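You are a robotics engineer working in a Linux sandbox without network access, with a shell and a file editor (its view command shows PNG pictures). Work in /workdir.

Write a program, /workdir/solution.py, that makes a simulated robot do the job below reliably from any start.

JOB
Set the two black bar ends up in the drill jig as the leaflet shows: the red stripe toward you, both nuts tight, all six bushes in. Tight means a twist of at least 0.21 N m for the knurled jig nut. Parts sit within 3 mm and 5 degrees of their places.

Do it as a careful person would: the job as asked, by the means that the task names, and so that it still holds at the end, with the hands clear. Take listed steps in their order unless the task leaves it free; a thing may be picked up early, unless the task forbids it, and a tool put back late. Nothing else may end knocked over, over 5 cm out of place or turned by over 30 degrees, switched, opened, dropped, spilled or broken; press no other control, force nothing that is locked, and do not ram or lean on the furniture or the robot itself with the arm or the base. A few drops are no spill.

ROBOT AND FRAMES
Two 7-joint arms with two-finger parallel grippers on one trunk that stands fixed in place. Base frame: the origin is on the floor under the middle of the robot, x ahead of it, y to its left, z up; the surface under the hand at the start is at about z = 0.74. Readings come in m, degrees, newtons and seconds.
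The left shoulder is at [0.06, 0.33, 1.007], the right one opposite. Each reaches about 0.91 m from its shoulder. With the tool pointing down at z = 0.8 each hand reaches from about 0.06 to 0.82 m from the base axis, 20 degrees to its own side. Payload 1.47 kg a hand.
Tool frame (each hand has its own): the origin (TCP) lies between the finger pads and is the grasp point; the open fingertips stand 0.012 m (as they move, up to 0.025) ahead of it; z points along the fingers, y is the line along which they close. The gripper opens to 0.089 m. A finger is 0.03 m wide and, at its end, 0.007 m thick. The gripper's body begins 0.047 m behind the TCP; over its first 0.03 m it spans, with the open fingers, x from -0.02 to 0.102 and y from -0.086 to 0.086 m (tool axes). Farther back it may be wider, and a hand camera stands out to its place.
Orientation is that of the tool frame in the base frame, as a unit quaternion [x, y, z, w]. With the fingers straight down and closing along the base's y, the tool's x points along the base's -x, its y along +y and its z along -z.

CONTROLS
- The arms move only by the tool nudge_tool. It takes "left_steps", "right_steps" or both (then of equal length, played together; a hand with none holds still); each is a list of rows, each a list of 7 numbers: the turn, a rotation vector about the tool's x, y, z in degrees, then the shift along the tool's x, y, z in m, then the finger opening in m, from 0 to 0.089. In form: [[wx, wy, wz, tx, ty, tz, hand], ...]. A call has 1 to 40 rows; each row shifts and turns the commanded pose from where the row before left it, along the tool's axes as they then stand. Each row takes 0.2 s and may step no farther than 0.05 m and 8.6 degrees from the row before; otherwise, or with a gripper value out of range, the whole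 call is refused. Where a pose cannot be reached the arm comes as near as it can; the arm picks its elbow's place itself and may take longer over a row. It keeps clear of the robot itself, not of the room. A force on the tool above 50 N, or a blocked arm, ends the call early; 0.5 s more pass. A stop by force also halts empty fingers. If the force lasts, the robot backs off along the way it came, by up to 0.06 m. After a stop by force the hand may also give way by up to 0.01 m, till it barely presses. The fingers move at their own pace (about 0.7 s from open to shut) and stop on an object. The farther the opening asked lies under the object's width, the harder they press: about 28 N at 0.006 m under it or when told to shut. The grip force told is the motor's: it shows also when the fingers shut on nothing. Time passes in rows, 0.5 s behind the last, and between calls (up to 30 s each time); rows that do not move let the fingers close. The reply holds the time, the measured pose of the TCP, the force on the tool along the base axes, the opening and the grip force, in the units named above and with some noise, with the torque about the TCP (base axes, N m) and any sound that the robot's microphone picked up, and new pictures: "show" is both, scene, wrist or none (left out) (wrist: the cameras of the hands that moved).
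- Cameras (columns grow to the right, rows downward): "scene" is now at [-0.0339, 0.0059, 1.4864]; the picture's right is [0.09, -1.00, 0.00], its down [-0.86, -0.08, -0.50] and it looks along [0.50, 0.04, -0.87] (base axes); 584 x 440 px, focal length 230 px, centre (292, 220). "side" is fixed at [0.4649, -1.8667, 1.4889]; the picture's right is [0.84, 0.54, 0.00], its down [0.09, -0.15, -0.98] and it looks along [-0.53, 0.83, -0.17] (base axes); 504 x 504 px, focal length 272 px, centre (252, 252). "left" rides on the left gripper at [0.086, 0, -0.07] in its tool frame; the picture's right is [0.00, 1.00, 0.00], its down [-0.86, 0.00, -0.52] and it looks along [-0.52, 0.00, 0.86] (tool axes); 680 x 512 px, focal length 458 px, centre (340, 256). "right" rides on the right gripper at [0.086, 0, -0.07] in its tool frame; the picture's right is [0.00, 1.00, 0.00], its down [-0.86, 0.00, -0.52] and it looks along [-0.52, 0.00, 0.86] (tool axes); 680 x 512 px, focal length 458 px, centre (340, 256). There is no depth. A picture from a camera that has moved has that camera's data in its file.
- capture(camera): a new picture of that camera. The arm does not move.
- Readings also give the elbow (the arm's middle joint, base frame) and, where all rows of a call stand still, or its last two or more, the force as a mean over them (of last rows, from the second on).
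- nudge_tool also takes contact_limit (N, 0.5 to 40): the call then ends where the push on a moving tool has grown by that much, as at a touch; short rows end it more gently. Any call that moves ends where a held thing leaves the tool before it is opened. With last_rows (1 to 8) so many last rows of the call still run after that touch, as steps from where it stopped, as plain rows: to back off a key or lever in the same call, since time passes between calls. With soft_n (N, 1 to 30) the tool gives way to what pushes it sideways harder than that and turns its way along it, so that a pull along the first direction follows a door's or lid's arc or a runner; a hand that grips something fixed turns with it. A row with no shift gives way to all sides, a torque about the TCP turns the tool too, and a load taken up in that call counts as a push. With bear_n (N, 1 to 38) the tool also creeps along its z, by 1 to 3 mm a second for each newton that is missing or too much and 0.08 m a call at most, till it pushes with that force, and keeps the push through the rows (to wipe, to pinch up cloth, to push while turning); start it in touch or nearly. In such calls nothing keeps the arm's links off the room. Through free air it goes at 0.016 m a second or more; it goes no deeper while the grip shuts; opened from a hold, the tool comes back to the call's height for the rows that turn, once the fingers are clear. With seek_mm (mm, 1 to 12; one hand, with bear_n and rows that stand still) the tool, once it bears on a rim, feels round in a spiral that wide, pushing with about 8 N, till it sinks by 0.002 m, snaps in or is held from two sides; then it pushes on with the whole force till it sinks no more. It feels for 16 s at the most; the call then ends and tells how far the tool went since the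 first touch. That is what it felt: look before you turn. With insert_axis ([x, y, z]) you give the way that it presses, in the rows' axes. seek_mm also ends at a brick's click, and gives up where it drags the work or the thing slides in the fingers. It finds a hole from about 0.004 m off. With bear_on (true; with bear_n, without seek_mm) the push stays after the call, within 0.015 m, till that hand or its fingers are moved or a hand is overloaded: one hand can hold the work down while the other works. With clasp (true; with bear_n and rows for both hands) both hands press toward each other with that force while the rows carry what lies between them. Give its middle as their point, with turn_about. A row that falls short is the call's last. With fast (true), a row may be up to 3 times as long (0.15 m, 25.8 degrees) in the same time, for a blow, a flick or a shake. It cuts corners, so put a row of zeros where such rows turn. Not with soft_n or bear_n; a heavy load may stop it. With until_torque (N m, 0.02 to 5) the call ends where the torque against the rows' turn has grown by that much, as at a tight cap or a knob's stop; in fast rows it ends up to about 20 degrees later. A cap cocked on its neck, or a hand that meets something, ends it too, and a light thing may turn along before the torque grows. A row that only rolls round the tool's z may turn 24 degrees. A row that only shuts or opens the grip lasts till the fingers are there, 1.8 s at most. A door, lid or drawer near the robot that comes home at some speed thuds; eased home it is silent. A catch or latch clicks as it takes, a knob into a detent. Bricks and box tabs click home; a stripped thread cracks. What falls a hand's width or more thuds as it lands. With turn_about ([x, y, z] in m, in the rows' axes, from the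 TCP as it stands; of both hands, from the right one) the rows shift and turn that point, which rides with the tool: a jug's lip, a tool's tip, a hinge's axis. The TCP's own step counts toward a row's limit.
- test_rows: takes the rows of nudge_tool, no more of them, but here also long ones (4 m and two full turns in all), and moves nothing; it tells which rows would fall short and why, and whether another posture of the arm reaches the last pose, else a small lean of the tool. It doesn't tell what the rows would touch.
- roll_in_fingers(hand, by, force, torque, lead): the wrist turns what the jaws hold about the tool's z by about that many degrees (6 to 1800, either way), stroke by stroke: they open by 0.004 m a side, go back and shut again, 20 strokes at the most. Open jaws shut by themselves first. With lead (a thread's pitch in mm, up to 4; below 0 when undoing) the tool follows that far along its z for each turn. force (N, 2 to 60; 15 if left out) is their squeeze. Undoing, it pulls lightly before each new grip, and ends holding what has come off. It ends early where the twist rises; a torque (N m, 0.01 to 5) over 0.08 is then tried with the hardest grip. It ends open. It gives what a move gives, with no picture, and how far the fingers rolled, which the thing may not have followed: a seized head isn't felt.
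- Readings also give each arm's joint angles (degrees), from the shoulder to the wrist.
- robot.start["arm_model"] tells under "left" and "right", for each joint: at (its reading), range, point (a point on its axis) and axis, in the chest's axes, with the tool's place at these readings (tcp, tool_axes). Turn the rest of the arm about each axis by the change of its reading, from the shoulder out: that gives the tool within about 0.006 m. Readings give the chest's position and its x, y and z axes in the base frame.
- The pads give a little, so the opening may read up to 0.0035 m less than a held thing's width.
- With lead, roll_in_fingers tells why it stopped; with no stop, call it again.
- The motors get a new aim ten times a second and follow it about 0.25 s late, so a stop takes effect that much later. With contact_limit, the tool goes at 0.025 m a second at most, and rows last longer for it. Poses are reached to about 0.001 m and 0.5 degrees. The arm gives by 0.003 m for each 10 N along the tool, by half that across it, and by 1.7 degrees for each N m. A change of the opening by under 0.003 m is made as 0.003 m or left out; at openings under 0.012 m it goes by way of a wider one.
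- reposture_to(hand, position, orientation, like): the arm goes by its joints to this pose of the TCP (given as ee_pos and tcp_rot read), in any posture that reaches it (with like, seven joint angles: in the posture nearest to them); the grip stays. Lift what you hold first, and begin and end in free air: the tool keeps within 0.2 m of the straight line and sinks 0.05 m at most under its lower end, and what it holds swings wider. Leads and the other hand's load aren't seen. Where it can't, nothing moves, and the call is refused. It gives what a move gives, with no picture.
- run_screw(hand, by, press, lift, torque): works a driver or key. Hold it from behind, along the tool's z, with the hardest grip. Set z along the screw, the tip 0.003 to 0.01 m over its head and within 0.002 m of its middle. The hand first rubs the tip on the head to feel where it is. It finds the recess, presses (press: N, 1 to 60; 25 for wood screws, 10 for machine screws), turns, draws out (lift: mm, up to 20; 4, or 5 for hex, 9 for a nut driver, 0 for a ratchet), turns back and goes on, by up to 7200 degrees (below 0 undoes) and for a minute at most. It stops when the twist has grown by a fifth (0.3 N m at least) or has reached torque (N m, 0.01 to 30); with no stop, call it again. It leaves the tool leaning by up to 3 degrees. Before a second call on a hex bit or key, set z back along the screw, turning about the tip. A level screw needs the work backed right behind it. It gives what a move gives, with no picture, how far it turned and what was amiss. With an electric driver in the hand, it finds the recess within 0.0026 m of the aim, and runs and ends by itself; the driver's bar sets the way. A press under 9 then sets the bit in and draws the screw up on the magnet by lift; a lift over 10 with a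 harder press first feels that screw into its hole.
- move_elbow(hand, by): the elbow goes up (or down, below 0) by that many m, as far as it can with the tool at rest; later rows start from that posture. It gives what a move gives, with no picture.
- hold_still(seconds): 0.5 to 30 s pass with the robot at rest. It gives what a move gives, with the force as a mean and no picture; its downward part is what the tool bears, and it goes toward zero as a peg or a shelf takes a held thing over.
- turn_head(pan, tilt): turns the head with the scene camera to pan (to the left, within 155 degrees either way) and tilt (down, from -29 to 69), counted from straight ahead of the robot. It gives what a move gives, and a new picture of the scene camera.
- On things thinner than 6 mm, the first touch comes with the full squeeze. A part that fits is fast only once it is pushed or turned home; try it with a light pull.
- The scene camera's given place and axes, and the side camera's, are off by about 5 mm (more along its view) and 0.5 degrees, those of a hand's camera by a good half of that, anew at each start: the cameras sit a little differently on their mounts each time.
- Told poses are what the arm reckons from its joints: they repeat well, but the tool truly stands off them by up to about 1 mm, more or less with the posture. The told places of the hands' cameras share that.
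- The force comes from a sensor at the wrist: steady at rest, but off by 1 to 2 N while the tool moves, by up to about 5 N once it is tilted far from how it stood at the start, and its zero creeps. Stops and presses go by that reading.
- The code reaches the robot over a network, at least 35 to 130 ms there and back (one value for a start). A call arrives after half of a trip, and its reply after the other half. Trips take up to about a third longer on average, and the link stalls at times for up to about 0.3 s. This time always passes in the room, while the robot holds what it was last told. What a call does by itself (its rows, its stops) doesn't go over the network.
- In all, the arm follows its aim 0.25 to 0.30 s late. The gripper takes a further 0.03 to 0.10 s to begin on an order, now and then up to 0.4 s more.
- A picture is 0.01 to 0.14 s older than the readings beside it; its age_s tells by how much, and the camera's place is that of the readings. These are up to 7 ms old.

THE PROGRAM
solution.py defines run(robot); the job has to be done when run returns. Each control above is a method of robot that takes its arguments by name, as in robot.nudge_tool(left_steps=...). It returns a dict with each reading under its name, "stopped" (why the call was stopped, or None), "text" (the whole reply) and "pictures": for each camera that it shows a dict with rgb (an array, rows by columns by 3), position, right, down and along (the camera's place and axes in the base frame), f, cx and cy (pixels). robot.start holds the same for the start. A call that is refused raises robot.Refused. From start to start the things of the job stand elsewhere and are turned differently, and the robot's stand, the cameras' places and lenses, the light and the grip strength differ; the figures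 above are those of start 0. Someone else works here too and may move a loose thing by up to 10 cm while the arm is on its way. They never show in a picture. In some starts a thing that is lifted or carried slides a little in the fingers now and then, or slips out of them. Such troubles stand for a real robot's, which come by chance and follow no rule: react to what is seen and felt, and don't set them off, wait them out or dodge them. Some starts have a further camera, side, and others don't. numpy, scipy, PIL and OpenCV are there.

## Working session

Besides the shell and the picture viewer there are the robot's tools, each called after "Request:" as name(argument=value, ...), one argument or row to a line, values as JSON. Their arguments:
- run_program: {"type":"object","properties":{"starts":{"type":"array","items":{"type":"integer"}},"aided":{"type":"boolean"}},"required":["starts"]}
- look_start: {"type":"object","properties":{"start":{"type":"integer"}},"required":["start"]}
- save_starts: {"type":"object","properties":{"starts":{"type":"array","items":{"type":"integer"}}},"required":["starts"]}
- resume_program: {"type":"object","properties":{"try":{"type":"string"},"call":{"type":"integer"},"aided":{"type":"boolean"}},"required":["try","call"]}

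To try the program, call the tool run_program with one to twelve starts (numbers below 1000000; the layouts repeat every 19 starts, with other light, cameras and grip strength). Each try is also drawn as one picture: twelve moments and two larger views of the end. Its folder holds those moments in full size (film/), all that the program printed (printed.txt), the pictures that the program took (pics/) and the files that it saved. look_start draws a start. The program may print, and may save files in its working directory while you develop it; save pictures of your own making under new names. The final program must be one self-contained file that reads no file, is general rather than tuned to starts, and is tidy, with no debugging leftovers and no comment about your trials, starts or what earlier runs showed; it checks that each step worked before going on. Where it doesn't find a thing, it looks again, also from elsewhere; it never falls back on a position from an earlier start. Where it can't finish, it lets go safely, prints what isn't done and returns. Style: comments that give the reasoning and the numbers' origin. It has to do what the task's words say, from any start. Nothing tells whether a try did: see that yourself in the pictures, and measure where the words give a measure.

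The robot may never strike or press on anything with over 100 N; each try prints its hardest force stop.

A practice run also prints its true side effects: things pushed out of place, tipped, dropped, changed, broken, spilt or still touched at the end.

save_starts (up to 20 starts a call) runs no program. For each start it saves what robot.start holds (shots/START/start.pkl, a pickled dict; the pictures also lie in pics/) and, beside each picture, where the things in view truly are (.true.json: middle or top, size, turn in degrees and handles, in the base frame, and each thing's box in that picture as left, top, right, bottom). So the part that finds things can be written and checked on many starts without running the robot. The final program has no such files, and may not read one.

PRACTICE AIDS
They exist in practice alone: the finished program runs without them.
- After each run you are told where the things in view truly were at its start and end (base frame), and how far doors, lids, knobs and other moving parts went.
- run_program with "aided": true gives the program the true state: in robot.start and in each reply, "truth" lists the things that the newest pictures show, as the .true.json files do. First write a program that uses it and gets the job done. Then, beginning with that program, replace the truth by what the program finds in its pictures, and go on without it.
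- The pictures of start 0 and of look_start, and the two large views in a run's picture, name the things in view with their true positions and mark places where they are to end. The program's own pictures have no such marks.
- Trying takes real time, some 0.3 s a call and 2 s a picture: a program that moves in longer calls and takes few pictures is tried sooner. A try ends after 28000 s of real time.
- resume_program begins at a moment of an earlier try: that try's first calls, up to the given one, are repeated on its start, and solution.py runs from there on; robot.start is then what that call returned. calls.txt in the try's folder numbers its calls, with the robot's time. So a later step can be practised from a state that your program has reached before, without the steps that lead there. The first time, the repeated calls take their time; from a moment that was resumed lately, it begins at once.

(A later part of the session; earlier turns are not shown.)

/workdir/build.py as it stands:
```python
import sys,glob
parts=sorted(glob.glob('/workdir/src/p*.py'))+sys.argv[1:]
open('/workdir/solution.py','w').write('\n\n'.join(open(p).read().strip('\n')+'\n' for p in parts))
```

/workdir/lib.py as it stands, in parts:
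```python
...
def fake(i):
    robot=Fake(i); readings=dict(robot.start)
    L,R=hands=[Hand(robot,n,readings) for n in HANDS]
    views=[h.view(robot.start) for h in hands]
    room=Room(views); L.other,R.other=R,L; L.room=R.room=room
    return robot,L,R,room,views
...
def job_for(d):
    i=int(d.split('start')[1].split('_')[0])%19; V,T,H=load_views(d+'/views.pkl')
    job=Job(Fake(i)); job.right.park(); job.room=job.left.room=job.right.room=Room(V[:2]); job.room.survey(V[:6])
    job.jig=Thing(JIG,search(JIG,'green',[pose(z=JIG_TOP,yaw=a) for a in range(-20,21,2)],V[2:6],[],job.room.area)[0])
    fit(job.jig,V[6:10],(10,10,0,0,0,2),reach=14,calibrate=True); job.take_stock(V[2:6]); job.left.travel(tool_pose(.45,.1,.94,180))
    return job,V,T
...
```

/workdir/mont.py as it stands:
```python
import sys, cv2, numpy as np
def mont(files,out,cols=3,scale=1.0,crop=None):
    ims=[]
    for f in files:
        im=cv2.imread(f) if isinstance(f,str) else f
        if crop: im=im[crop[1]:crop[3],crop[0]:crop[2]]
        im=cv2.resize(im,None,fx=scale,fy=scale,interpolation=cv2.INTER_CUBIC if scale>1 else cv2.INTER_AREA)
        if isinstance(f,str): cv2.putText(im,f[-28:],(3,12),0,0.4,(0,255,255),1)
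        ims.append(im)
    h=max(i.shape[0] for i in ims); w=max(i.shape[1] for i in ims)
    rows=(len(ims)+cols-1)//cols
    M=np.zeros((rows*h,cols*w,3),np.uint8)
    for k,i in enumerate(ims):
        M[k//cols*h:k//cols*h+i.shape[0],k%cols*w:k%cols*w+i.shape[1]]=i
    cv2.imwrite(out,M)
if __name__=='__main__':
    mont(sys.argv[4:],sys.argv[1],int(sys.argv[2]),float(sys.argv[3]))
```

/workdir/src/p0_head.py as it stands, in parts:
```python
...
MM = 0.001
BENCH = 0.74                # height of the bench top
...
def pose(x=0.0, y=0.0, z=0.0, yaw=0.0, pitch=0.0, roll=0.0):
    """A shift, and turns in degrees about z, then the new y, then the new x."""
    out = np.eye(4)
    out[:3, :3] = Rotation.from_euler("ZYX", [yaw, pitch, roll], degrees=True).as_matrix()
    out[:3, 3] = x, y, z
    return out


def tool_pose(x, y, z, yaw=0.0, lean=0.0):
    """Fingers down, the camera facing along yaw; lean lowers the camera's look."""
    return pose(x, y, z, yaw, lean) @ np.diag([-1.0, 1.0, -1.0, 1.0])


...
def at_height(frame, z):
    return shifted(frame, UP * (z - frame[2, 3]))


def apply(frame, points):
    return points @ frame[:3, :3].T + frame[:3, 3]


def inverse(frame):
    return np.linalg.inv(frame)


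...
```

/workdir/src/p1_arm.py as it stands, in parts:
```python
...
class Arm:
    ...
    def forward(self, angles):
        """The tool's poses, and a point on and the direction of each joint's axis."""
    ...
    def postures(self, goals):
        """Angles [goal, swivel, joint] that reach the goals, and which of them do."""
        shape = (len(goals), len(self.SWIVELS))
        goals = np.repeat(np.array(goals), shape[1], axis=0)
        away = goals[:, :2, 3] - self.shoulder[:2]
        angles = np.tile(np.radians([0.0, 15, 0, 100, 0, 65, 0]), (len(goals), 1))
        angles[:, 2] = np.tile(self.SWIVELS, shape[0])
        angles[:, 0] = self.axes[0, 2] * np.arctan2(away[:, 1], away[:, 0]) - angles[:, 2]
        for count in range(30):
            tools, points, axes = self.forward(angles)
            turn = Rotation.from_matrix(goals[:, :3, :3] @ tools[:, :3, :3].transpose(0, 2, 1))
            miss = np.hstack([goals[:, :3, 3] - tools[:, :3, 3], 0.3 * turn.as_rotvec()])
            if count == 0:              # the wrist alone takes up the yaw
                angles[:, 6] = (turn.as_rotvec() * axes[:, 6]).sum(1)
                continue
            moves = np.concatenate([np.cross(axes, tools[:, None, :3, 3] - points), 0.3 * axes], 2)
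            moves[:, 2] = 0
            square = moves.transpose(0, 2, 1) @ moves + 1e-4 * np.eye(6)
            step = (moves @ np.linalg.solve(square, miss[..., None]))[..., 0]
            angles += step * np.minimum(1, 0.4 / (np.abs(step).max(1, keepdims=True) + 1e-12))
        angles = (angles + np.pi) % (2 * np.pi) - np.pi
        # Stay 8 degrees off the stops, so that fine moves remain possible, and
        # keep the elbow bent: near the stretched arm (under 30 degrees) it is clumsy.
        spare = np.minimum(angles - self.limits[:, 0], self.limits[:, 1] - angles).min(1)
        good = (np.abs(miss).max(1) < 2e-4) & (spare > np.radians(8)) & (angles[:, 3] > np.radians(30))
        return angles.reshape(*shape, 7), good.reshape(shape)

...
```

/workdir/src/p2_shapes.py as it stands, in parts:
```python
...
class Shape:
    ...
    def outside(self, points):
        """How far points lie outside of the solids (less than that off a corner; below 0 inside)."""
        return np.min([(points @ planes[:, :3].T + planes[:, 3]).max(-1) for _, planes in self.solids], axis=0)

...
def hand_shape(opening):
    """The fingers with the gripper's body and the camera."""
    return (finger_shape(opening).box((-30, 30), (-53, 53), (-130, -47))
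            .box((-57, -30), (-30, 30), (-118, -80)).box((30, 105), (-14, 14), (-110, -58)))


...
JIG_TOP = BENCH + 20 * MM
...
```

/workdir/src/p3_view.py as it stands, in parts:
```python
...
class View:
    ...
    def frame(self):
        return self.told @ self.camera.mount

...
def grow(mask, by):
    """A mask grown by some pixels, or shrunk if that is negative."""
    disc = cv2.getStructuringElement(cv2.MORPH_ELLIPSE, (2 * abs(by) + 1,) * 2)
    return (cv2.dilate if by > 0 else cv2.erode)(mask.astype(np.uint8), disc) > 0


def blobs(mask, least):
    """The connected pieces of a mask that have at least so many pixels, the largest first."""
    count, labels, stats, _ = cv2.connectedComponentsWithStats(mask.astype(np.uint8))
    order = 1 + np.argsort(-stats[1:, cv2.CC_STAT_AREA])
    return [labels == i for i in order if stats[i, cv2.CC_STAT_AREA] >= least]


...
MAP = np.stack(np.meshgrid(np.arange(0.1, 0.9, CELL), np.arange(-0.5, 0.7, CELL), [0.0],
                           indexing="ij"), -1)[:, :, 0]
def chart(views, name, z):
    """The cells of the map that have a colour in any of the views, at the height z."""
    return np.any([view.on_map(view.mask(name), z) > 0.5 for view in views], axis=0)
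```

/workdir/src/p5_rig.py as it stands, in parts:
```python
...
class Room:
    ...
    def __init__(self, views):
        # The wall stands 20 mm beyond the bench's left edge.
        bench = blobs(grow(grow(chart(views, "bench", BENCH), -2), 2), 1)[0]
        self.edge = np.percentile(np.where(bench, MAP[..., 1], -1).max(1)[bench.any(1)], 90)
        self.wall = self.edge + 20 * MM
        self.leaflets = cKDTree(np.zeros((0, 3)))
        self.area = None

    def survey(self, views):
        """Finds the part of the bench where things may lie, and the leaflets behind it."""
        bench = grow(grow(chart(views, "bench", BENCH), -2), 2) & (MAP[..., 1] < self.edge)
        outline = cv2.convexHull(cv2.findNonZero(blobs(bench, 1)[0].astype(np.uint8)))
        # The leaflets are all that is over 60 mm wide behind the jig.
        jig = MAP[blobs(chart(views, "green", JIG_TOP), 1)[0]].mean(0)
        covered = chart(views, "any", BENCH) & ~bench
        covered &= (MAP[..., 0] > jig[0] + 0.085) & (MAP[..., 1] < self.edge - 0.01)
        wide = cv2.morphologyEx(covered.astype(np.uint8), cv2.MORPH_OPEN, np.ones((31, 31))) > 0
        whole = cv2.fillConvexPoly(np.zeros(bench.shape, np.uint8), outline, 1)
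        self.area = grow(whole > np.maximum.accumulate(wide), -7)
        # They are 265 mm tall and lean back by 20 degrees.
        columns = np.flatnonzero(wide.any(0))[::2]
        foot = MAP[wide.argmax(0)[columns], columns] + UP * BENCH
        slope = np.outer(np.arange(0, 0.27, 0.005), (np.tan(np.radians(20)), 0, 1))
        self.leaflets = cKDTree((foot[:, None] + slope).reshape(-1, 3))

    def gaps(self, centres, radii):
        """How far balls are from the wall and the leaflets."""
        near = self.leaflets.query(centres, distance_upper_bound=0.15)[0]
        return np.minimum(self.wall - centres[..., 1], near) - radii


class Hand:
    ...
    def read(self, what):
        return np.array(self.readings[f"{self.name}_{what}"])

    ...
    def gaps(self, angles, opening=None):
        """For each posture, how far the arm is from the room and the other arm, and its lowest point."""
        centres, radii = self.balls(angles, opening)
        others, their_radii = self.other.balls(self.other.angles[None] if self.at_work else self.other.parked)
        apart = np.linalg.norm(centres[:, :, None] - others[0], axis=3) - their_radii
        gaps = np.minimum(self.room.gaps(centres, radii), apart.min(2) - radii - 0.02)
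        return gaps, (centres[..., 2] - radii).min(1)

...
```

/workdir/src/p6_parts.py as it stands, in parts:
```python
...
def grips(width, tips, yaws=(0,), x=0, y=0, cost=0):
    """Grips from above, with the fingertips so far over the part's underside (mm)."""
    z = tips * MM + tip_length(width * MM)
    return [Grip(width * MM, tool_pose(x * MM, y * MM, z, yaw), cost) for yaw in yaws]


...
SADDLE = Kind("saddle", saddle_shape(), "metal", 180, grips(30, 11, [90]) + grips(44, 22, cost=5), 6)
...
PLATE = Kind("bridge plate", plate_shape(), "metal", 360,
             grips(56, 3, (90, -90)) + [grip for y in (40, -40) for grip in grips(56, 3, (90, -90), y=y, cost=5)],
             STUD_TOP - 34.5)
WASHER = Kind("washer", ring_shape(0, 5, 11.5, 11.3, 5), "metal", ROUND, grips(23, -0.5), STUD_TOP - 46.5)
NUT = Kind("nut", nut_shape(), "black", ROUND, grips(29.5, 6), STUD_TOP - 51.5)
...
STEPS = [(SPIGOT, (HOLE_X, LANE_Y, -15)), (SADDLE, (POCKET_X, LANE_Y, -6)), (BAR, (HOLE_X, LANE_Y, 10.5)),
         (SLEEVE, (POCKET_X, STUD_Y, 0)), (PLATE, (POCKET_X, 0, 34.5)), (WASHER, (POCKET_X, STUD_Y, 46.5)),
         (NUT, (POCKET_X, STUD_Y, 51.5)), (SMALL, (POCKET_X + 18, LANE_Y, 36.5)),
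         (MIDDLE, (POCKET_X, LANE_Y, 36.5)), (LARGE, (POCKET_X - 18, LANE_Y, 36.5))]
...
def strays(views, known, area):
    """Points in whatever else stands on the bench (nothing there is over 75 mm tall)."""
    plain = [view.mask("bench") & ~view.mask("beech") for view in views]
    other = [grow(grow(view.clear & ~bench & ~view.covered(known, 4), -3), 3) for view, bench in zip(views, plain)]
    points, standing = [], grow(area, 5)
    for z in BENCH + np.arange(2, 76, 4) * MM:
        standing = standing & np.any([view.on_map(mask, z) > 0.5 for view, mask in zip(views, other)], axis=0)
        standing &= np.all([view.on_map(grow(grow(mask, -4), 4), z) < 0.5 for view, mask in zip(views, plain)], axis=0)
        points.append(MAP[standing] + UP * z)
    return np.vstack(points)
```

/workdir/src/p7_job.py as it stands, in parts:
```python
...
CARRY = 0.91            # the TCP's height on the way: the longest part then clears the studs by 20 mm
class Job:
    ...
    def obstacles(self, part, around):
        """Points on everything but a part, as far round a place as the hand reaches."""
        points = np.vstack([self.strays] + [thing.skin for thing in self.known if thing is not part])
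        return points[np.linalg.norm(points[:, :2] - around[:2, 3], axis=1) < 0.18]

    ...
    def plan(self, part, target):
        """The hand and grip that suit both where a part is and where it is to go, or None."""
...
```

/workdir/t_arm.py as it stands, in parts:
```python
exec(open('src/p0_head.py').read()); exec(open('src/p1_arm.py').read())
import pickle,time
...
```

View /workdir/v/a.png

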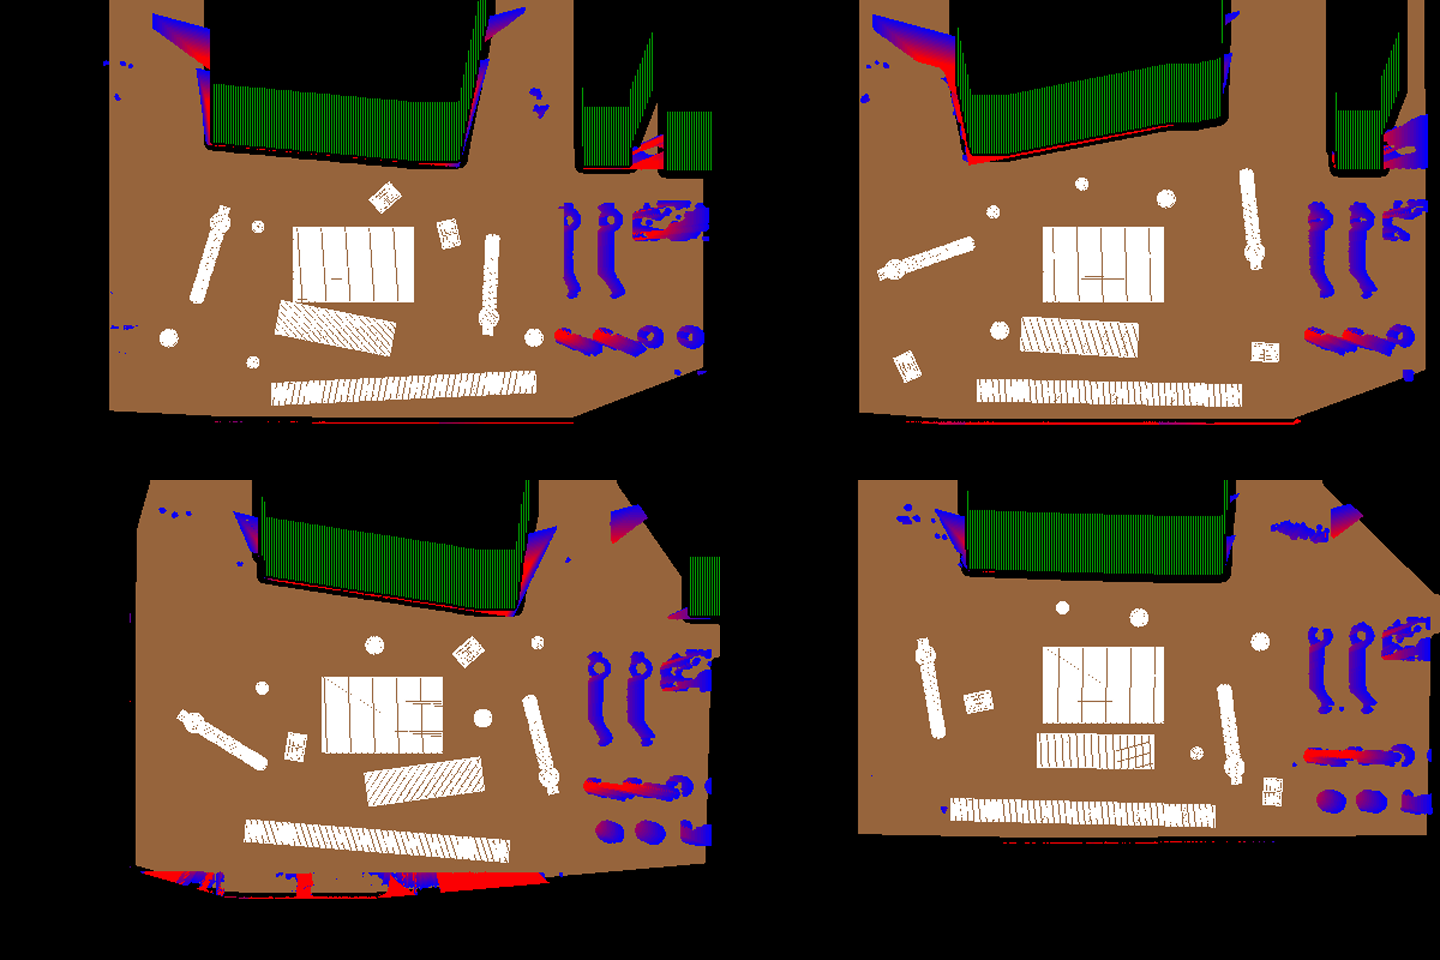

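```bash
cd /workdir && python3 - <<'EOF'
s=open('src/p5_rig.py').read()
old=s[s.index("        bench = grow(grow(chart(views, \"bench\", BENCH), -2), 2) & (MAP"):s.index("        # They are 265")]
new='''        bench = blobs(grow(grow(chart(views, "bench", BENCH), -2), 2), 1)[0]
        # In places the floor before the bench has its colour, too.
        front = np.percentile(np.where(bench, MAP[..., 0], 9).min(0)[bench.any(0)], 65)
        top = chart(views, "any", BENCH) & (MAP[..., 0] > front) & (MAP[..., 1] < self.edge - 0.005)
        # The leaflets are all that is over 60 mm wide behind the jig.
        jig = MAP[blobs(chart(views, "green", JIG_TOP), 1)[0]].mean(0)
        covered = top & ~bench & (MAP[..., 0] > jig[0] + 0.085)
        wide = covered & grow(cv2.morphologyEx(covered.astype(np.uint8), cv2.MORPH_OPEN, np.ones((31, 31))), 6)
        self.area = grow(top & ~np.maximum.accumulate(wide), -7)
'''
s=s.replace(old,new)
open('src/p5_rig.py','w').write(s)
s=open('src/p6_parts.py').read()
s=s.replace("points, standing = [], grow(area, 5)","points, standing = [], area")
open('src/p6_parts.py','w').write(s)
EOF
cat > t3.py <<'EOF'
from lib import *
def why(job,part,frame):
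    for g in part.kind.grips:
        tools=[frame@t@g.tool for t in part.kind.turns]; P=job.obstacles(part,frame); sh=hand_shape(g.wide)
        D=np.array([sh.outside(apply(inverse(t),P)) for t in tools]); k=D.min(1).argmax()
        s='   gap %.1f at %s'%(D[k].min()*1e3,(apply(inverse(tools[k]),P[D[k].argmin()])*1e3).round())
        for h in job.hands:
            a,good=h.arm.postures(tools+[at_height(t,CARRY) for t in tools]); ok=good.reshape(2,len(tools),-1).all(0)
            s+=' | %s ik %d'%(h.name,ok.sum())
            if ok.any(): G=h.gaps(a[:len(tools)][ok],g.wide)[0]; b=G.min(1).argmax(); s+=' room %.0f ball %d'%(G[b].min()*1e3,G[b].argmin())
        print(s)
if __name__=='__main__':
  for d in ('runs/006_start0','runs/006_start7','runs/007_start13','runs/007_start15','runs/007_start6','runs/007_start11'):
    job,V,T=job_for(d)
    for kind,(x,y,z) in STEPS:
        for part,side in zip(sorted((p for p in job.parts if p.kind is kind),key=lambda p:-p.frame[1,3]),(1,-1)):
            seat=job.jig.frame@pose(x*MM,side*y*MM,z*MM)
            if kind in (PLATE,SADDLE,NUT) and job.plan(part,seat) is None: print(d,part,part.frame[:3,3]); why(job,part,part.frame); print('  seat'); why(job,part,seat)
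            part.frame=seat
EOF
python3 t3.py
```

```text
runs/006_start0 bridge plate [0.3517 0.14   0.7398]
   gap -9.2 at [ -5. -41. -27.] | left ik 7 room 132 ball 0 | right ik 5 room 178 ball 11
   gap -9.2 at [  5.  41. -27.] | left ik 7 room 132 ball 0 | right ik 9 room 181 ball 11
   gap -5.7 at [  2. -37.   4.] | left ik 7 room 132 ball 0 | right ik 5 room 165 ball 10
   gap -5.7 at [-2. 37.  4.] | left ik 7 room 132 ball 0 | right ik 9 room 167 ball 11
   gap -6.0 at [  8. -51. -27.] | left ik 7 room 132 ball 0 | right ik 5 room 195 ball 11
   gap -6.0 at [ -8.  51. -27.] | left ik 7 room 132 ball 0 | right ik 9 room 198 ball 11
  seat
   gap 5.3 at [21. 43. 25.] | left ik 9 room 122 ball 20 | right ik 8 room 122 ball 20
   gap 5.3 at [-21. -43.  25.] | left ik 9 room 122 ball 16 | right ik 9 room 122 ball 16
   gap 3.2 at [  4. -40.  23.] | left ik 9 room 125 ball 20 | right ik 8 room 125 ball 20
   gap 3.2 at [-4. 40. 23.] | left ik 9 room 125 ball 16 | right ik 9 room 125 ball 16
   gap 3.2 at [ -6. -40.  23.] | left ik 9 room 118 ball 20 | right ik 8 room 118 ball 20
   gap 3.2 at [ 6. 40. 23.] | left ik 9 room 118 ball 16 | right ik 9 room 118 ball 16
runs/006_start7 saddle [0.2877 0.3862 0.7401]
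   gap 49.8 at [-80. 100.   2.] | left ik 0 | right ik 0
   gap 60.6 at [91. 89. 14.] | left ik 0 | right ik 0
  seat
   gap 5.5 at [21. 26. 30.] | left ik 18 room 82 ball 0 | right ik 17 room 260 ball 11
   gap -11.7 at [  1.  43. -31.] | left ik 16 room 82 ball 0 | right ik 17 room 253 ball 11
runs/007_start13 bridge plate [ 0.3961 -0.0084  0.7406]
   gap 0.1 at [-15. -65. -29.] | left ik 9 room 88 ball 0 | right ik 8 room 308 ball 11
   gap 0.1 at [ 15.  65. -29.] | left ik 7 room 88 ball 0 | right ik 9 room 309 ball 14
   gap -5.6 at [  7. -51. -26.] | left ik 9 room 88 ball 0 | right ik 8 room 277 ball 11
   gap -5.6 at [ -7.  51. -26.] | left ik 7 room 88 ball 0 | right ik 9 room 278 ball 11
   gap -0.6 at [ -3. -44.   8.] | left ik 9 room 88 ball 0 | right ik 8 room 337 ball 11
   gap -0.6 at [ 3. 44.  8.] | left ik 6 room 88 ball 0 | right ik 9 room 336 ball 14
  seat
   gap 5.3 at [21. 43. 25.] | left ik 9 room 88 ball 0 | right ik 9 room 281 ball 11
   gap 5.3 at [-21. -43.  25.] | left ik 9 room 88 ball 0 | right ik 9 room 281 ball 11
   gap 3.2 at [  4. -40.  23.] | left ik 9 room 88 ball 0 | right ik 9 room 262 ball 11
   gap 3.2 at [-4. 40. 23.] | left ik 9 room 88 ball 0 | right ik 9 room 263 ball 11
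   gap 3.2 at [ -6. -40.  23.] | left ik 9 room 88 ball 0 | right ik 9 room 303 ball 11
   gap 3.2 at [ 6. 40. 23.] | left ik 9 room 88 ball 0 | right ik 9 room 303 ball 11
runs/007_start13 nut [0.6235 0.0746 0.7402]
   gap -1.4 at [ 29.  25. -48.] | left ik 197 room 63 ball 13 | right ik 197 room 63 ball 13
  seat
   gap 7.0 at [ 2. 11. 31.] | left ik 198 room 88 ball 0 | right ik 201 room 231 ball 11
runs/007_start15 bridge plate [0.447  0.0729 0.7403]
   gap -2.2 at [-12. -61. -30.] | left ik 9 room 84 ball 0 | right ik 7 room 278 ball 11
   gap -2.2 at [ 12.  61. -30.] | left ik 8 room 84 ball 0 | right ik 9 room 279 ball 11
   gap -5.8 at [  9. -46. -25.] | left ik 9 room 84 ball 0 | right ik 7 room 261 ball 11
   gap -5.8 at [ -9.  46. -25.] | left ik 9 room 84 ball 0 | right ik 9 room 261 ball 11
   gap -8.8 at [  6. -45. -27.] | left ik 9 room 84 ball 0 | right ik 7 room 298 ball 11
   gap -8.8 at [ -6.  45. -27.] | left ik 8 room 84 ball 0 | right ik 9 room 300 ball 11
  seat
   gap 5.3 at [21. 43. 25.] | left ik 9 room 84 ball 0 | right ik 9 room 312 ball 11
   gap 5.3 at [-21. -43.  25.] | left ik 9 room 84 ball 0 | right ik 9 room 312 ball 11
   gap 3.2 at [  4. -40.  23.] | left ik 9 room 84 ball 0 | right ik 9 room 295 ball 11
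   gap 3.2 at [-4. 40. 23.] | left ik 9 room 84 ball 0 | right ik 9 room 292 ball 14
   gap 3.2 at [ -6. -40.  23.] | left ik 9 room 84 ball 0 | right ik 9 room 333 ball 11
   gap 3.2 at [ 6. 40. 23.] | left ik 9 room 84 ball 0 | right ik 9 room 333 ball 11
runs/007_start15 nut [0.6694 0.0004 0.74  ]
   gap -0.3 at [-27.  11. -47.] | left ik 199 room 50 ball 15 | right ik 198 room 50 ball 15
  seat
   gap 7.0 at [ 2. 11. 31.] | left ik 198 room 84 ball 0 | right ik 199 room 267 ball 11
runs/007_start6 bridge plate [0.4453 0.0361 0.7397]
   gap -7.6 at [  7. -47. -27.] | left ik 9 room 80 ball 0 | right ik 8 room 297 ball 11
   gap -7.6 at [ -7.  47. -27.] | left ik 7 room 80 ball 0 | right ik 9 room 298 ball 11
   gap -6.1 at [ -6. -51. -27.] | left ik 9 room 80 ball 0 | right ik 8 room 276 ball 11
   gap -6.1 at [  6.  51. -27.] | left ik 8 room 80 ball 0 | right ik 9 room 276 ball 11
   gap -2.4 at [-12. -61. -30.] | left ik 9 room 80 ball 0 | right ik 8 room 322 ball 11
   gap -2.4 at [ 12.  61. -30.] | left ik 7 room 80 ball 0 | right ik 9 room 322 ball 11
  seat
   gap 5.3 at [21. 43. 25.] | left ik 9 room 80 ball 0 | right ik 9 room 313 ball 11
   gap 5.3 at [-21. -43.  25.] | left ik 9 room 80 ball 0 | right ik 9 room 313 ball 11
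   gap 3.2 at [  4. -40.  23.] | left ik 9 room 80 ball 0 | right ik 9 room 120 ball 20
   gap 3.2 at [-4. 40. 23.] | left ik 9 room 80 ball 0 | right ik 9 room 120 ball 16
   gap 3.2 at [ -6. -40.  23.] | left ik 9 room 80 ball 0 | right ik 9 room 333 ball 11
   gap 3.2 at [ 6. 40. 23.] | left ik 9 room 80 ball 0 | right ik 9 room 333 ball 11
runs/007_start6 nut [0.6669 0.0674 0.7398]
   gap -1.1 at [ 29. -15. -49.] | left ik 198 room 56 ball 13 | right ik 0
  seat
   gap 7.0 at [ 2. 11. 31.] | left ik 198 room 80 ball 0 | right ik 199 room 267 ball 11
```

```bash
cd /workdir && cat > t1.py <<'EOF'
from lib import *
robot,L,R,room,views=fake(7)
for z in (.776,.91):
  for yaw in (25,205):
    a,g=L.arm.postures([tool_pose(.2877,.3862,z,yaw)]); T=L.arm.forward(a[0])[0]
    print(z,yaw);print(np.c_[np.degrees(a[0]).round(),g[0],np.linalg.norm(T[:,:3,3]-(.2877,.3862,z),axis=1).round(3),(L.gaps(a[0],.04)[0].min(1)*1e3).round()][[0,1,2,4,6,8]])
EOF
python3 t1.py
```

```text
0.776 25
[[ -14.  -22.    0.  176.   -0.   25. -169.    0.    0.   49.]
 [ -28.  -22.   20.  176.   17.   26. -180.    0.    0.   49.]
 [   0.  -22.  -20.  176.  -17.   26. -158.    0.    0.   11.]
 [  15.  -25.  -40.  175.  -34.   29. -147.    0.    0.  -32.]
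 [  31.  -33.  -60.  173.  -51.   37. -135.    1.    0.  -88.]
 [  46.  -63.  -80.  169.  -75.   65. -120.    1.    0. -193.]]
0.776 205
[[ -14.  -22.    0.  176.    0.   25.   11.    0.    0.   49.]
 [ -28.  -22.   20.  176.   17.   26.    0.    0.    0.   49.]
 [   0.  -22.  -20.  176.  -17.   26.   22.    0.    0.   11.]
 [  15.  -25.  -40.  175.  -34.   29.   33.    0.    0.  -32.]
 [  31.  -33.  -60.  173.  -51.   37.   45.    1.    0.  -88.]
 [  47.  -63.  -80.  169.  -75.   65.   60.    1.    0. -192.]]
0.91 25
[[ -14.     -48.       0.     165.      -0.      63.    -169.       0.       0.      49.   ]
 [ -35.     -51.      20.     164.      17.      66.     176.       0.       0.      49.   ]
 [   7.     -51.     -20.     164.     -17.      66.    -154.       1.       0.      -9.   ]
 [  30.     -61.     -40.     162.     -36.      75.    -136.       1.       0.    -124.   ]
 [  64.    -101.     -60.     157.     -64.     111.    -107.       0.       0.027 -235.   ]
 [  54.     -78.     -80.     160.     -73.      80.    -119.       0.       0.112 -226.   ]]
0.91 205
[[ -14.     -48.       0.     165.      -0.      63.      11.       1.       0.      49.   ]
 [ -35.     -50.      20.     164.      17.      66.      -4.       1.       0.      49.   ]
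 [   7.     -51.     -20.     164.     -17.      66.      26.       1.       0.      -9.   ]
 [  30.     -61.     -40.     162.     -36.      75.      44.       1.       0.    -124.   ]
 [  65.    -101.     -60.     157.     -64.     111.      73.       0.       0.027 -235.   ]
 [  52.     -74.     -80.     160.     -71.      76.      60.       0.       0.114 -221.   ]]
```

```bash
cd /workdir && python3 - <<'EOF'
s=open('src/p1_arm.py').read()
s=s.replace("Stay 8 degrees off","Stay 3 degrees off").replace("spare > np.radians(8)","spare > np.radians(3)")
open('src/p1_arm.py','w').write(s)
s=open('src/p6_parts.py').read()
s=s.replace("grips(23, -0.5)","grips(23, 1)")
s=s.replace("grips(56, 3, (90, -90)) + [grip for y in (40, -40) for grip in grips(56, 3, (90, -90), y=y, cost=5)],","[grip for y in (0, 10, -10, 20, -20, 30, -30) for grip in grips(56, 3, (90, -90), y=y, cost=abs(y) / 10)],")
open('src/p6_parts.py','w').write(s)
EOF
python3 build.py d_log.py
```

```text
(no output)
```

Request:
run_program(
  starts=[4],
)

```text
start 4: the program ran to its end; ended at 1184 s after 558 calls; force stops 0; side effects: none; picture: runs/008_start4/film.png
truly, at the start (base frame, m): jig bridge plate middle [0.341, 0.104, 0.746], turned -94.0 degrees; jig saddle middle [0.572, 0.175, 0.754], turned 58.0 degrees; black bar end middle [0.515, 0.37, 0.763], turned 13.0 degrees; jig sleeve middle [0.568, 0.12, 0.757], turned 14.0 degrees; jig spigot middle [0.266, -0.072, 0.77], turned -90.0 degrees; jig saddle middle [0.567, 0.008, 0.754], turned -103.0 degrees; black bar end middle [0.402, -0.106, 0.763], turned -167.0 degrees; jig sleeve middle [0.445, -0.036, 0.757], turned 135.0 degrees; knurled jig nut middle [0.396, 0.415, 0.748], turned 85.0 degrees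; stripped bar end middle [0.486, -0.234, 0.761], turned -180.0 degrees; wooden spindle middle [0.34, -0.24, 0.776], turned -90.0 degrees; stripped bar end middle [0.486, -0.3, 0.761], turned -180.0 degrees; jig leaflet middle [0.738, 0.048, 0.873], turned -97.0 degrees; wooden spindle middle [0.34, -0.305, 0.776], turned -90.0 degrees; jig parts block middle [0.265, 0.078, 0.757], turned -90.0 degrees; masking cap middle [0.265, -0.264, 0.748], turned -90.0 degrees
truly, at the end (base frame, m): jig bridge plate middle [0.472, 0.11, 0.801], turned -90.0 degrees; jig spigot middle [0.42, 0.145, 0.768], turned -123.0 degrees; black bar end middle [0.475, 0.145, 0.794], turned 0.0 degrees; thick washer middle [0.472, 0.192, 0.81], turned -104.0 degrees; large drill bush middle [0.454, 0.145, 0.811], turned -75.0 degrees; middle drill bush middle [0.471, 0.145, 0.812], turned -15.0 degrees; small drill bush middle [0.489, 0.146, 0.812], turned -89.0 degrees; jig spigot middle [0.42, 0.075, 0.768], turned -57.0 degrees; jig saddle middle [0.472, 0.075, 0.766], turned -90.0 degrees; black bar end middle [0.476, 0.075, 0.794], turned 0.0 degrees; jig sleeve middle [0.472, 0.028, 0.777], turned 150.0 degrees; thick washer middle [0.472, 0.028, 0.809], turned -89.0 degrees; large drill bush middle [0.454, 0.075, 0.807], turned -60.0 degrees; middle drill bush middle [0.472, 0.076, 0.807], turned -59.0 degrees; small drill bush middle [0.491, 0.075, 0.809], turned -60.0 degrees; knurled jig nut middle [0.472, 0.192, 0.824], turned 98.0 degrees
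```

```bash
cd /workdir; grep -v "^   c" runs/008_start4/log.txt | cut -c1-170 | grep -v "^== take" | head -175
```

```text
  f0 calibrate jig v[6, 7, 8, 9] share 0.97 moved [ 1.24  0.44  0.    0.    0.   -0.02]
  f1 take_stock block v[2, 3, 4, 5] share 0.89 moved [-0.11 -1.49  0.47 -0.    0.   -0.59]
  f28 take spigot v[10] share 0.90 moved [ 0.95  0.25 -0.24 -0.   -0.    0.  ]
  f29 take spigot v[10, 11] share 0.91 moved [ 0.13  0.02 -0.16 -0.   -0.    0.  ]
== set spigot[263.6 227.7 746.1]
  f30 set spigot v[12] share 1.00 moved [-0.83  0.01  0.41  0.03 -0.44  0.  ]
  f31 set jig v[12] share 0.94 moved [ 0.06 -0.34 -0.21  0.    0.   -0.07]
short -0.93 aside [ 0.05 -0.52]
  f32 set spigot v[13] share 0.94 moved [-0.54 -0.66 -0.4  -0.1   0.07 -0.  ]
  f33 take spigot v[14] share 0.89 moved [ 0.13  0.79 -0.42 -0.   -0.    0.  ]
  f34 take spigot v[14, 15] share 0.87 moved [ 0.17  0.1  -0.1  -0.    0.   -0.  ]
== set spigot[265.6 -72.2 745.9]
  f35 set spigot v[16] share 1.00 moved [-0.48 -0.28  0.5   0.06 -0.41  0.02]
  f36 set jig v[16] share 0.93 moved [-0.03  0.2  -0.02  0.    0.   -0.04]
short 13.07 aside [-0.07 -0.8 ]
       {'stopped': None, 'time': 132.5, "left joints allow a turn about the tool's z of": [340.0, -50.0], 'the left tool went since the first touch': [0.0003, 0.0004, -0.
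short -1.23 aside [ 0.73 -0.1 ]
  f37 set spigot v[17] share 0.90 moved [-0.04  0.25 -0.41 -0.13 -0.21  0.  ]
  f38 take saddle v[18] share 0.98 moved [-0.02  0.02 -0.27 -0.   -0.   -0.08]
  f39 take saddle v[18, 19] share 0.95 moved [-0.09 -0.01  0.34 -0.   -0.    0.03]
== set saddle[571.7 174.6 740.1]
  f40 set saddle v[20] share 0.86 moved [-0.3  -0.06  0.01  0.12  0.18 -0.04]
  f41 set jig v[20] share 0.88 moved [-0.2  -0.17  0.31 -0.    0.    0.07]
short -1.84 aside [-0.07 -0.15]
  f42 set saddle v[21] share 0.91 moved [ 0.3  -1.11 -1.29 -0.45 -0.13 -0.25]
  f43 take saddle v[22] share 0.98 moved [-0.01 -0.12 -0.11  0.   -0.   -0.02]
  f44 take saddle v[22, 23] share 0.88 moved [-0.21  0.01  0.34  0.    0.   -0.04]
== set saddle[566.4   8.3 740.1]
  f45 set saddle v[24] share 0.80 moved [-0.82  0.08 -0.    0.16 -0.36 -0.13]
  f46 set jig v[24] share 0.96 moved [ 0.2  -0.12 -0.12  0.    0.    0.06]
short -1.95 aside [ 0.   -0.27]
  f47 set saddle v[25] share 0.96 moved [ 0.46 -0.89 -1.3  -0.33 -0.27  0.13]
  f48 take bar end v[26] share 0.86 moved [-0.47 -0.01  0.31  0.    0.    0.14]
  f49 take bar end v[26, 27] share 0.82 moved [ 0.32 -0.08  0.81  0.    0.    0.03]
== set bar end[460.4 358.2 741.4]
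  f50 set bar end v[28] share 0.77 moved [-0.53  0.12  0.32 -0.09  0.26 -0.27]
  f51 set jig v[28] share 0.98 moved [ 0.09  0.31 -0.08  0.    0.    0.09]
short 0.51 aside [-0.32 -0.08]
  f52 set bar end v[29] share 0.80 moved [-1.45 -0.05 -0.1   0.07  1.16  0.19]
  f53 take bar end v[30] share 0.92 moved [-0.86  0.29  0.28  0.    0.   -0.24]
  f54 take bar end v[30, 31] share 0.88 moved [ 0.22 -0.01  0.43  0.   -0.    0.09]
== set bar end[456.3 -93.3 740.7]
  f55 set bar end v[32] share 0.74 moved [ 0.01  0.07 -0.12  0.07  0.43 -0.11]
  f56 set jig v[32] share 0.99 moved [-0.08  0.03  0.17  0.    0.   -0.13]
short -0.22 aside [ 0.22 -0.64]
  f57 set bar end v[33] share 0.83 moved [-0.28 -0.56  0.02 -0.01  1.61  0.3 ]
  f58 take sleeve v[34] share 0.88 moved [ 0.28 -0.29  0.04 -0.   -0.   -0.  ]
  f59 take sleeve v[34, 35] share 0.85 moved [-0.13 -0.03  0.31 -0.   -0.   -0.  ]
== set sleeve[567.7 120.5 740.4]
  f60 set sleeve v[36] share 0.89 moved [-0.05  0.44 -0.53  0.03 -0.78  0.03]
  f61 set jig v[36] share 0.89 moved [-0.2   0.19 -0.35 -0.    0.    0.01]
short 1.18 aside [-0.25 -0.35]
  f62 set sleeve v[37] share 0.82 moved [-0.16 -0.12  0.28 -0.08 -0.29  0.  ]
  f63 take sleeve v[38] share 0.89 moved [ 0.06 -0.6  -0.05  0.   -0.   -0.  ]
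  f64 take sleeve v[38, 39] share 0.81 moved [-0.37 -0.05  1.22  0.   -0.   -0.  ]
== set sleeve[444.7 -36.2 741.3]
  f65 set sleeve v[40] share 0.90 moved [ 0.42  0.33  0.12  0.44 -0.93  0.01]
  f66 set jig v[40] share 0.92 moved [0.36 0.1  0.32 0.   0.   0.05]
short 0.9 aside [-0.19 -1.04]
  f67 set sleeve v[41] share 0.81 moved [-0.39  0.31  0.13  0.   -0.4  -0.  ]
  f68 take bridge plate v[42] share 0.96 moved [ 0.31 -0.02  0.24  0.    0.   -0.03]
  f69 take bridge plate v[42, 43] share 0.86 moved [-0.04 -0.09  0.23  0.    0.   -0.02]
== set bridge plate[341.2 104.  740.6]
  f70 set bridge plate v[44] share 0.72 moved [ 0.32 -0.09  0.29 -0.14 -0.15 -0.09]
  f71 set jig v[44] share 0.00 moved [ 0.  0.  0. -0. -0.  0.]
short 0.96 aside [0.75 0.28]
  f72 set bridge plate v[45] share 0.96 moved [ 0.39 -0.13  0.97  0.01  0.21 -0.07]
  f73 calibrate jig v[46, 47, 48, 49] share 0.90 moved [-0.05  0.04 -0.    0.    0.    0.32]
  f74 take washer v[50] share 0.86 moved [-0.15  1.05 -0.04  0.   -0.    0.  ]
  f75 take washer v[50, 51] share 0.76 moved [ 0.01 -0.11  0.07  0.    0.    0.  ]
== set washer[263.  282.8 770.5]
  f76 set washer v[52] share 0.64 moved [ 0.45  0.06  0.4  -0.01 -0.67 -0.  ]
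  f77 set jig v[52] share 0.81 moved [ 0.34 -0.12 -0.24 -0.   -0.    0.04]
short 0.83 aside [0.11 0.05]
  f78 set washer v[53] share 0.86 moved [ 0.27 -0.32  0.29 -0.24 -0.42 -0.  ]
  f79 take washer v[54] share 0.86 moved [-0.65  0.68 -0.18 -0.    0.    0.  ]
  f80 take washer v[54, 55] share 0.76 moved [ 0.12 -0.07 -0.22 -0.    0.    0.  ]
== set washer[ 265.9 -127.1  770.1]
  f81 set washer v[56] share 0.71 moved [-0.73 -0.2  -0.21  0.01  0.94 -0.01]
  f82 set jig v[56] share 0.79 moved [-0.9  -0.13  0.5  -0.    0.   -0.  ]
short 0.72 aside [-0.09  0.09]
  f83 set washer v[57] share 0.82 moved [-0.29 -0.13  0.37  0.25  0.29 -0.  ]
  f84 take nut v[58] share 0.84 moved [ 0.7   0.29  0.12  0.   -0.   -0.  ]
  f85 take nut v[58, 59] share 0.76 moved [-0.06  0.18  0.17  0.    0.    0.  ]
== set nut[395.8 415.  740.2]
  f86 set nut v[60] share 0.85 moved [-0.31 -0.27 -0.07  0.23  0.58 -0.  ]
  f87 set jig v[60] share 0.95 moved [ 0.09  0.14 -0.21 -0.   -0.   -0.3 ]
       {'stopped': None, 'time': 616.3, 'fingers rolled': 891.0, 'strokes': 8}
       {'stopped': 'the grip shut on nothing', 'time': 669.8, 'fingers rolled': 467.0, 'strokes': 4}
       {'stopped': 'the jaws are shut, and hold nothing', 'time': 672.0, 'fingers rolled': 0.0, 'strokes': 0}
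       {'stopped': 'the jaws are shut, and hold nothing', 'time': 674.1, 'fingers rolled': 0.0, 'strokes': 0}
       {'stopped': 'the jaws are shut, and hold nothing', 'time': 676.3, 'fingers rolled': 0.0, 'strokes': 0}
       {'stopped': 'the jaws are shut, and hold nothing', 'time': 678.6, 'fingers rolled': 0.0, 'strokes': 0}
       {'stopped': 'the jaws are shut, and hold nothing', 'time': 680.7, 'fingers rolled': 0.0, 'strokes': 0}
       {'stopped': 'the jaws are shut, and hold nothing', 'time': 682.9, 'fingers rolled': 0.0, 'strokes': 0}
  f88 set nut v[61] share 0.68 moved [-0.85 -1.33  2.1  -0.49  0.18  0.  ]
  f89 take nut v[62] share 0.87 moved [-0.1  -1.06  0.21 -0.   -0.    0.  ]
  f90 take nut v[62, 63] share 0.80 moved [-0.1   0.02  0.27  0.    0.   -0.  ]
== set nut[ 318.7 -181.4  740.3]
  f91 set nut v[64] share 0.87 moved [-0.1   0.11  0.07 -0.03  0.27  0.01]
  f92 set jig v[64] share 0.96 moved [ 0.52 -0.03  0.13  0.   -0.   -0.1 ]
       {'stopped': None, 'time': 802.3, 'fingers rolled': 874.0, 'strokes': 9}
       {'stopped': None, 'time': 865.1, 'fingers rolled': 960.0, 'strokes': 6}
       {'stopped': 'the twist at the wrist rose to the torque asked for', 'time': 910.8, 'fingers rolled': 467.0, 'strokes': 5}
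  f93 set nut v[65] share 0.85 moved [0.17 0.13 1.   0.22 0.16 0.  ]
  f94 take small bush v[66] share 0.79 moved [-0.56 -0.64 -0.06  0.   -0.   -0.  ]
  f95 take small bush v[66, 67] share 0.77 moved [-0.07  0.1   0.54  0.    0.   -0.  ]
== set small bush[263.9 178.  752. ]
  f96 set small bush v[68] share 0.79 moved [-0.25  0.1   0.34 -0.03  0.06  0.  ]
  f97 set jig v[68] share 1.00 moved [-0.24 -0.15 -0.04  0.    0.   -0.12]
short 9.27 aside [ 0.83 -0.19]
       {'stopped': 'stopped in row 2 (left hand): it sank and bears again, or is held from two sides; the commanded pose is now the measured one', 'time': 962.7, "left jo
short 0.97 aside [-0.97  0.91]
  f98 set small bush v[69] share 0.42 moved [-0.61  0.65  0.04 -0.03  0.14 -0.  ]
  f99 take small bush v[70] share 0.92 moved [ 0.   -0.71 -0.1   0.   -0.   -0.  ]
  f100 take small bush v[70, 71] share 0.80 moved [ 0.05 -0.09 -0.02 -0.   -0.   -0.  ]
== set small bush[265.4 -21.6 751.4]
  f101 set small bush v[72] share 0.72 moved [-0.48  0.1  -0.03 -0.   -0.04  0.01]
  f102 set jig v[72] share 1.00 moved [ 0.11  0.17 -0.15  0.    0.    0.07]
short 9.09 aside [-0.02  0.12]
       {'stopped': 'stopped in row 2 (left hand): it sank and bears again, or is held from two sides; the commanded pose is now the measured one', 'time': 1005.7, "left j
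short 1.89 aside [ 0.98 -0.98]
  f103 set small bush v[73] share 0.78 moved [ 0.35 -0.59 -0.02  0.45 -0.42 -0.  ]
  f104 take middle bush v[74] share 0.72 moved [-0.53 -0.53 -0.   -0.   -0.   -0.  ]
  f105 take middle bush v[74, 75] share 0.62 moved [ 0.09 -0.08 -0.3  -0.   -0.   -0.  ]
== set middle bush[264.2 138.2 751.2]
  f106 set middle bush v[76] share 0.54 moved [ 0.48 -0.04  0.04  0.13 -2.38 -0.  ]
  f107 set jig v[76] share 1.00 moved [-0.37  0.14  0.02 -0.    0.    0.05]
short 10.33 aside [0.45 0.07]
       {'stopped': 'stopped in row 2 (left hand): it sank and bears again, or is held from two sides; the commanded pose is now the measured one', 'time': 1045.0, "left j
short 4.33 aside [-1.85 -0.23]
  f108 set middle bush v[77] share 0.27 moved [ 0.22 -0.18 -0.1  -0.38  0.14  0.  ]
  f109 take middle bush v[78] share 0.78 moved [-1.21 -0.24  0.01  0.   -0.    0.  ]
  f110 take middle bush v[78, 79] share 0.61 moved [-0.   -0.07 -0.39 -0.   -0.    0.  ]
== set middle bush[265.5  18.2 751.1]
  f111 set middle bush v[80] share 0.62 moved [-0.05 -0.15 -0.43  0.07 -2.34 -0.  ]
  f112 set jig v[80] share 0.98 moved [-0.16 -0.27  0.08  0.    0.    0.04]
short 9.23 aside [-0.48 -0.46]
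       {'stopped': 'stopped in row 2 (left hand): it sank and bears again, or is held from two sides; the commanded pose is now the measured one', 'time': 1090.4, "left j
short -1.77 aside [1.52 0.54]
  f113 set middle bush v[81] share 0.80 moved [-0.94 -0.62 -0.1   0.08 -0.8  -0.  ]
  f114 take large bush v[82] share 0.73 moved [-0.42  0.14  0.08 -0.    0.   -0.  ]
  f115 take large bush v[82, 83] share 0.70 moved [-0.05  0.07  0.16 -0.   -0.   -0.  ]
== set large bush[264.2  98.2 751.7]
  f116 set large bush v[84] share 0.48 moved [-0.12 -0.04  0.03  0.41 -1.05  0.  ]
  f117 set jig v[84] share 1.00 moved [ 0.43  0.03 -0.09 -0.    0.   -0.04]
short 10.77 aside [0.25 0.09]
       {'stopped': None, 'time': 1142.2, "left joints allow a turn about the tool's z of": [200.0, -150.0], 'the left tool went since the first touch': [-0.0015, -0.0008,
short 1.57 aside [-0.85 -0.91]
  f118 set large bush v[85] share 0.33 moved [-0.82  0.36 -0.41 -0.28  0.13 -0.  ]
  f119 take large bush v[86] share 0.70 moved [-0.54  0.28 -0.04 -0.   -0.    0.  ]
  f120 take large bush v[86, 87] share 0.58 moved [ 0.09 -0.09  0.04 -0.   -0.    0.  ]
== set large bush[264.3  58.1 751.5]
  f121 set large bush v[88] share 0.59 moved [-0.04 -0.23 -0.05  0.2  -0.11  0.01]
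  f122 set jig v[88] share 0.93 moved [-0.1  -0.04 -0.09  0.    0.    0.02]
short 0.21 aside [0.01 0.23]
  f123 set large bush v[89] share 0.66 moved [-0.56 -0.07  0.18  0.24 -0.6   0.  ]
```

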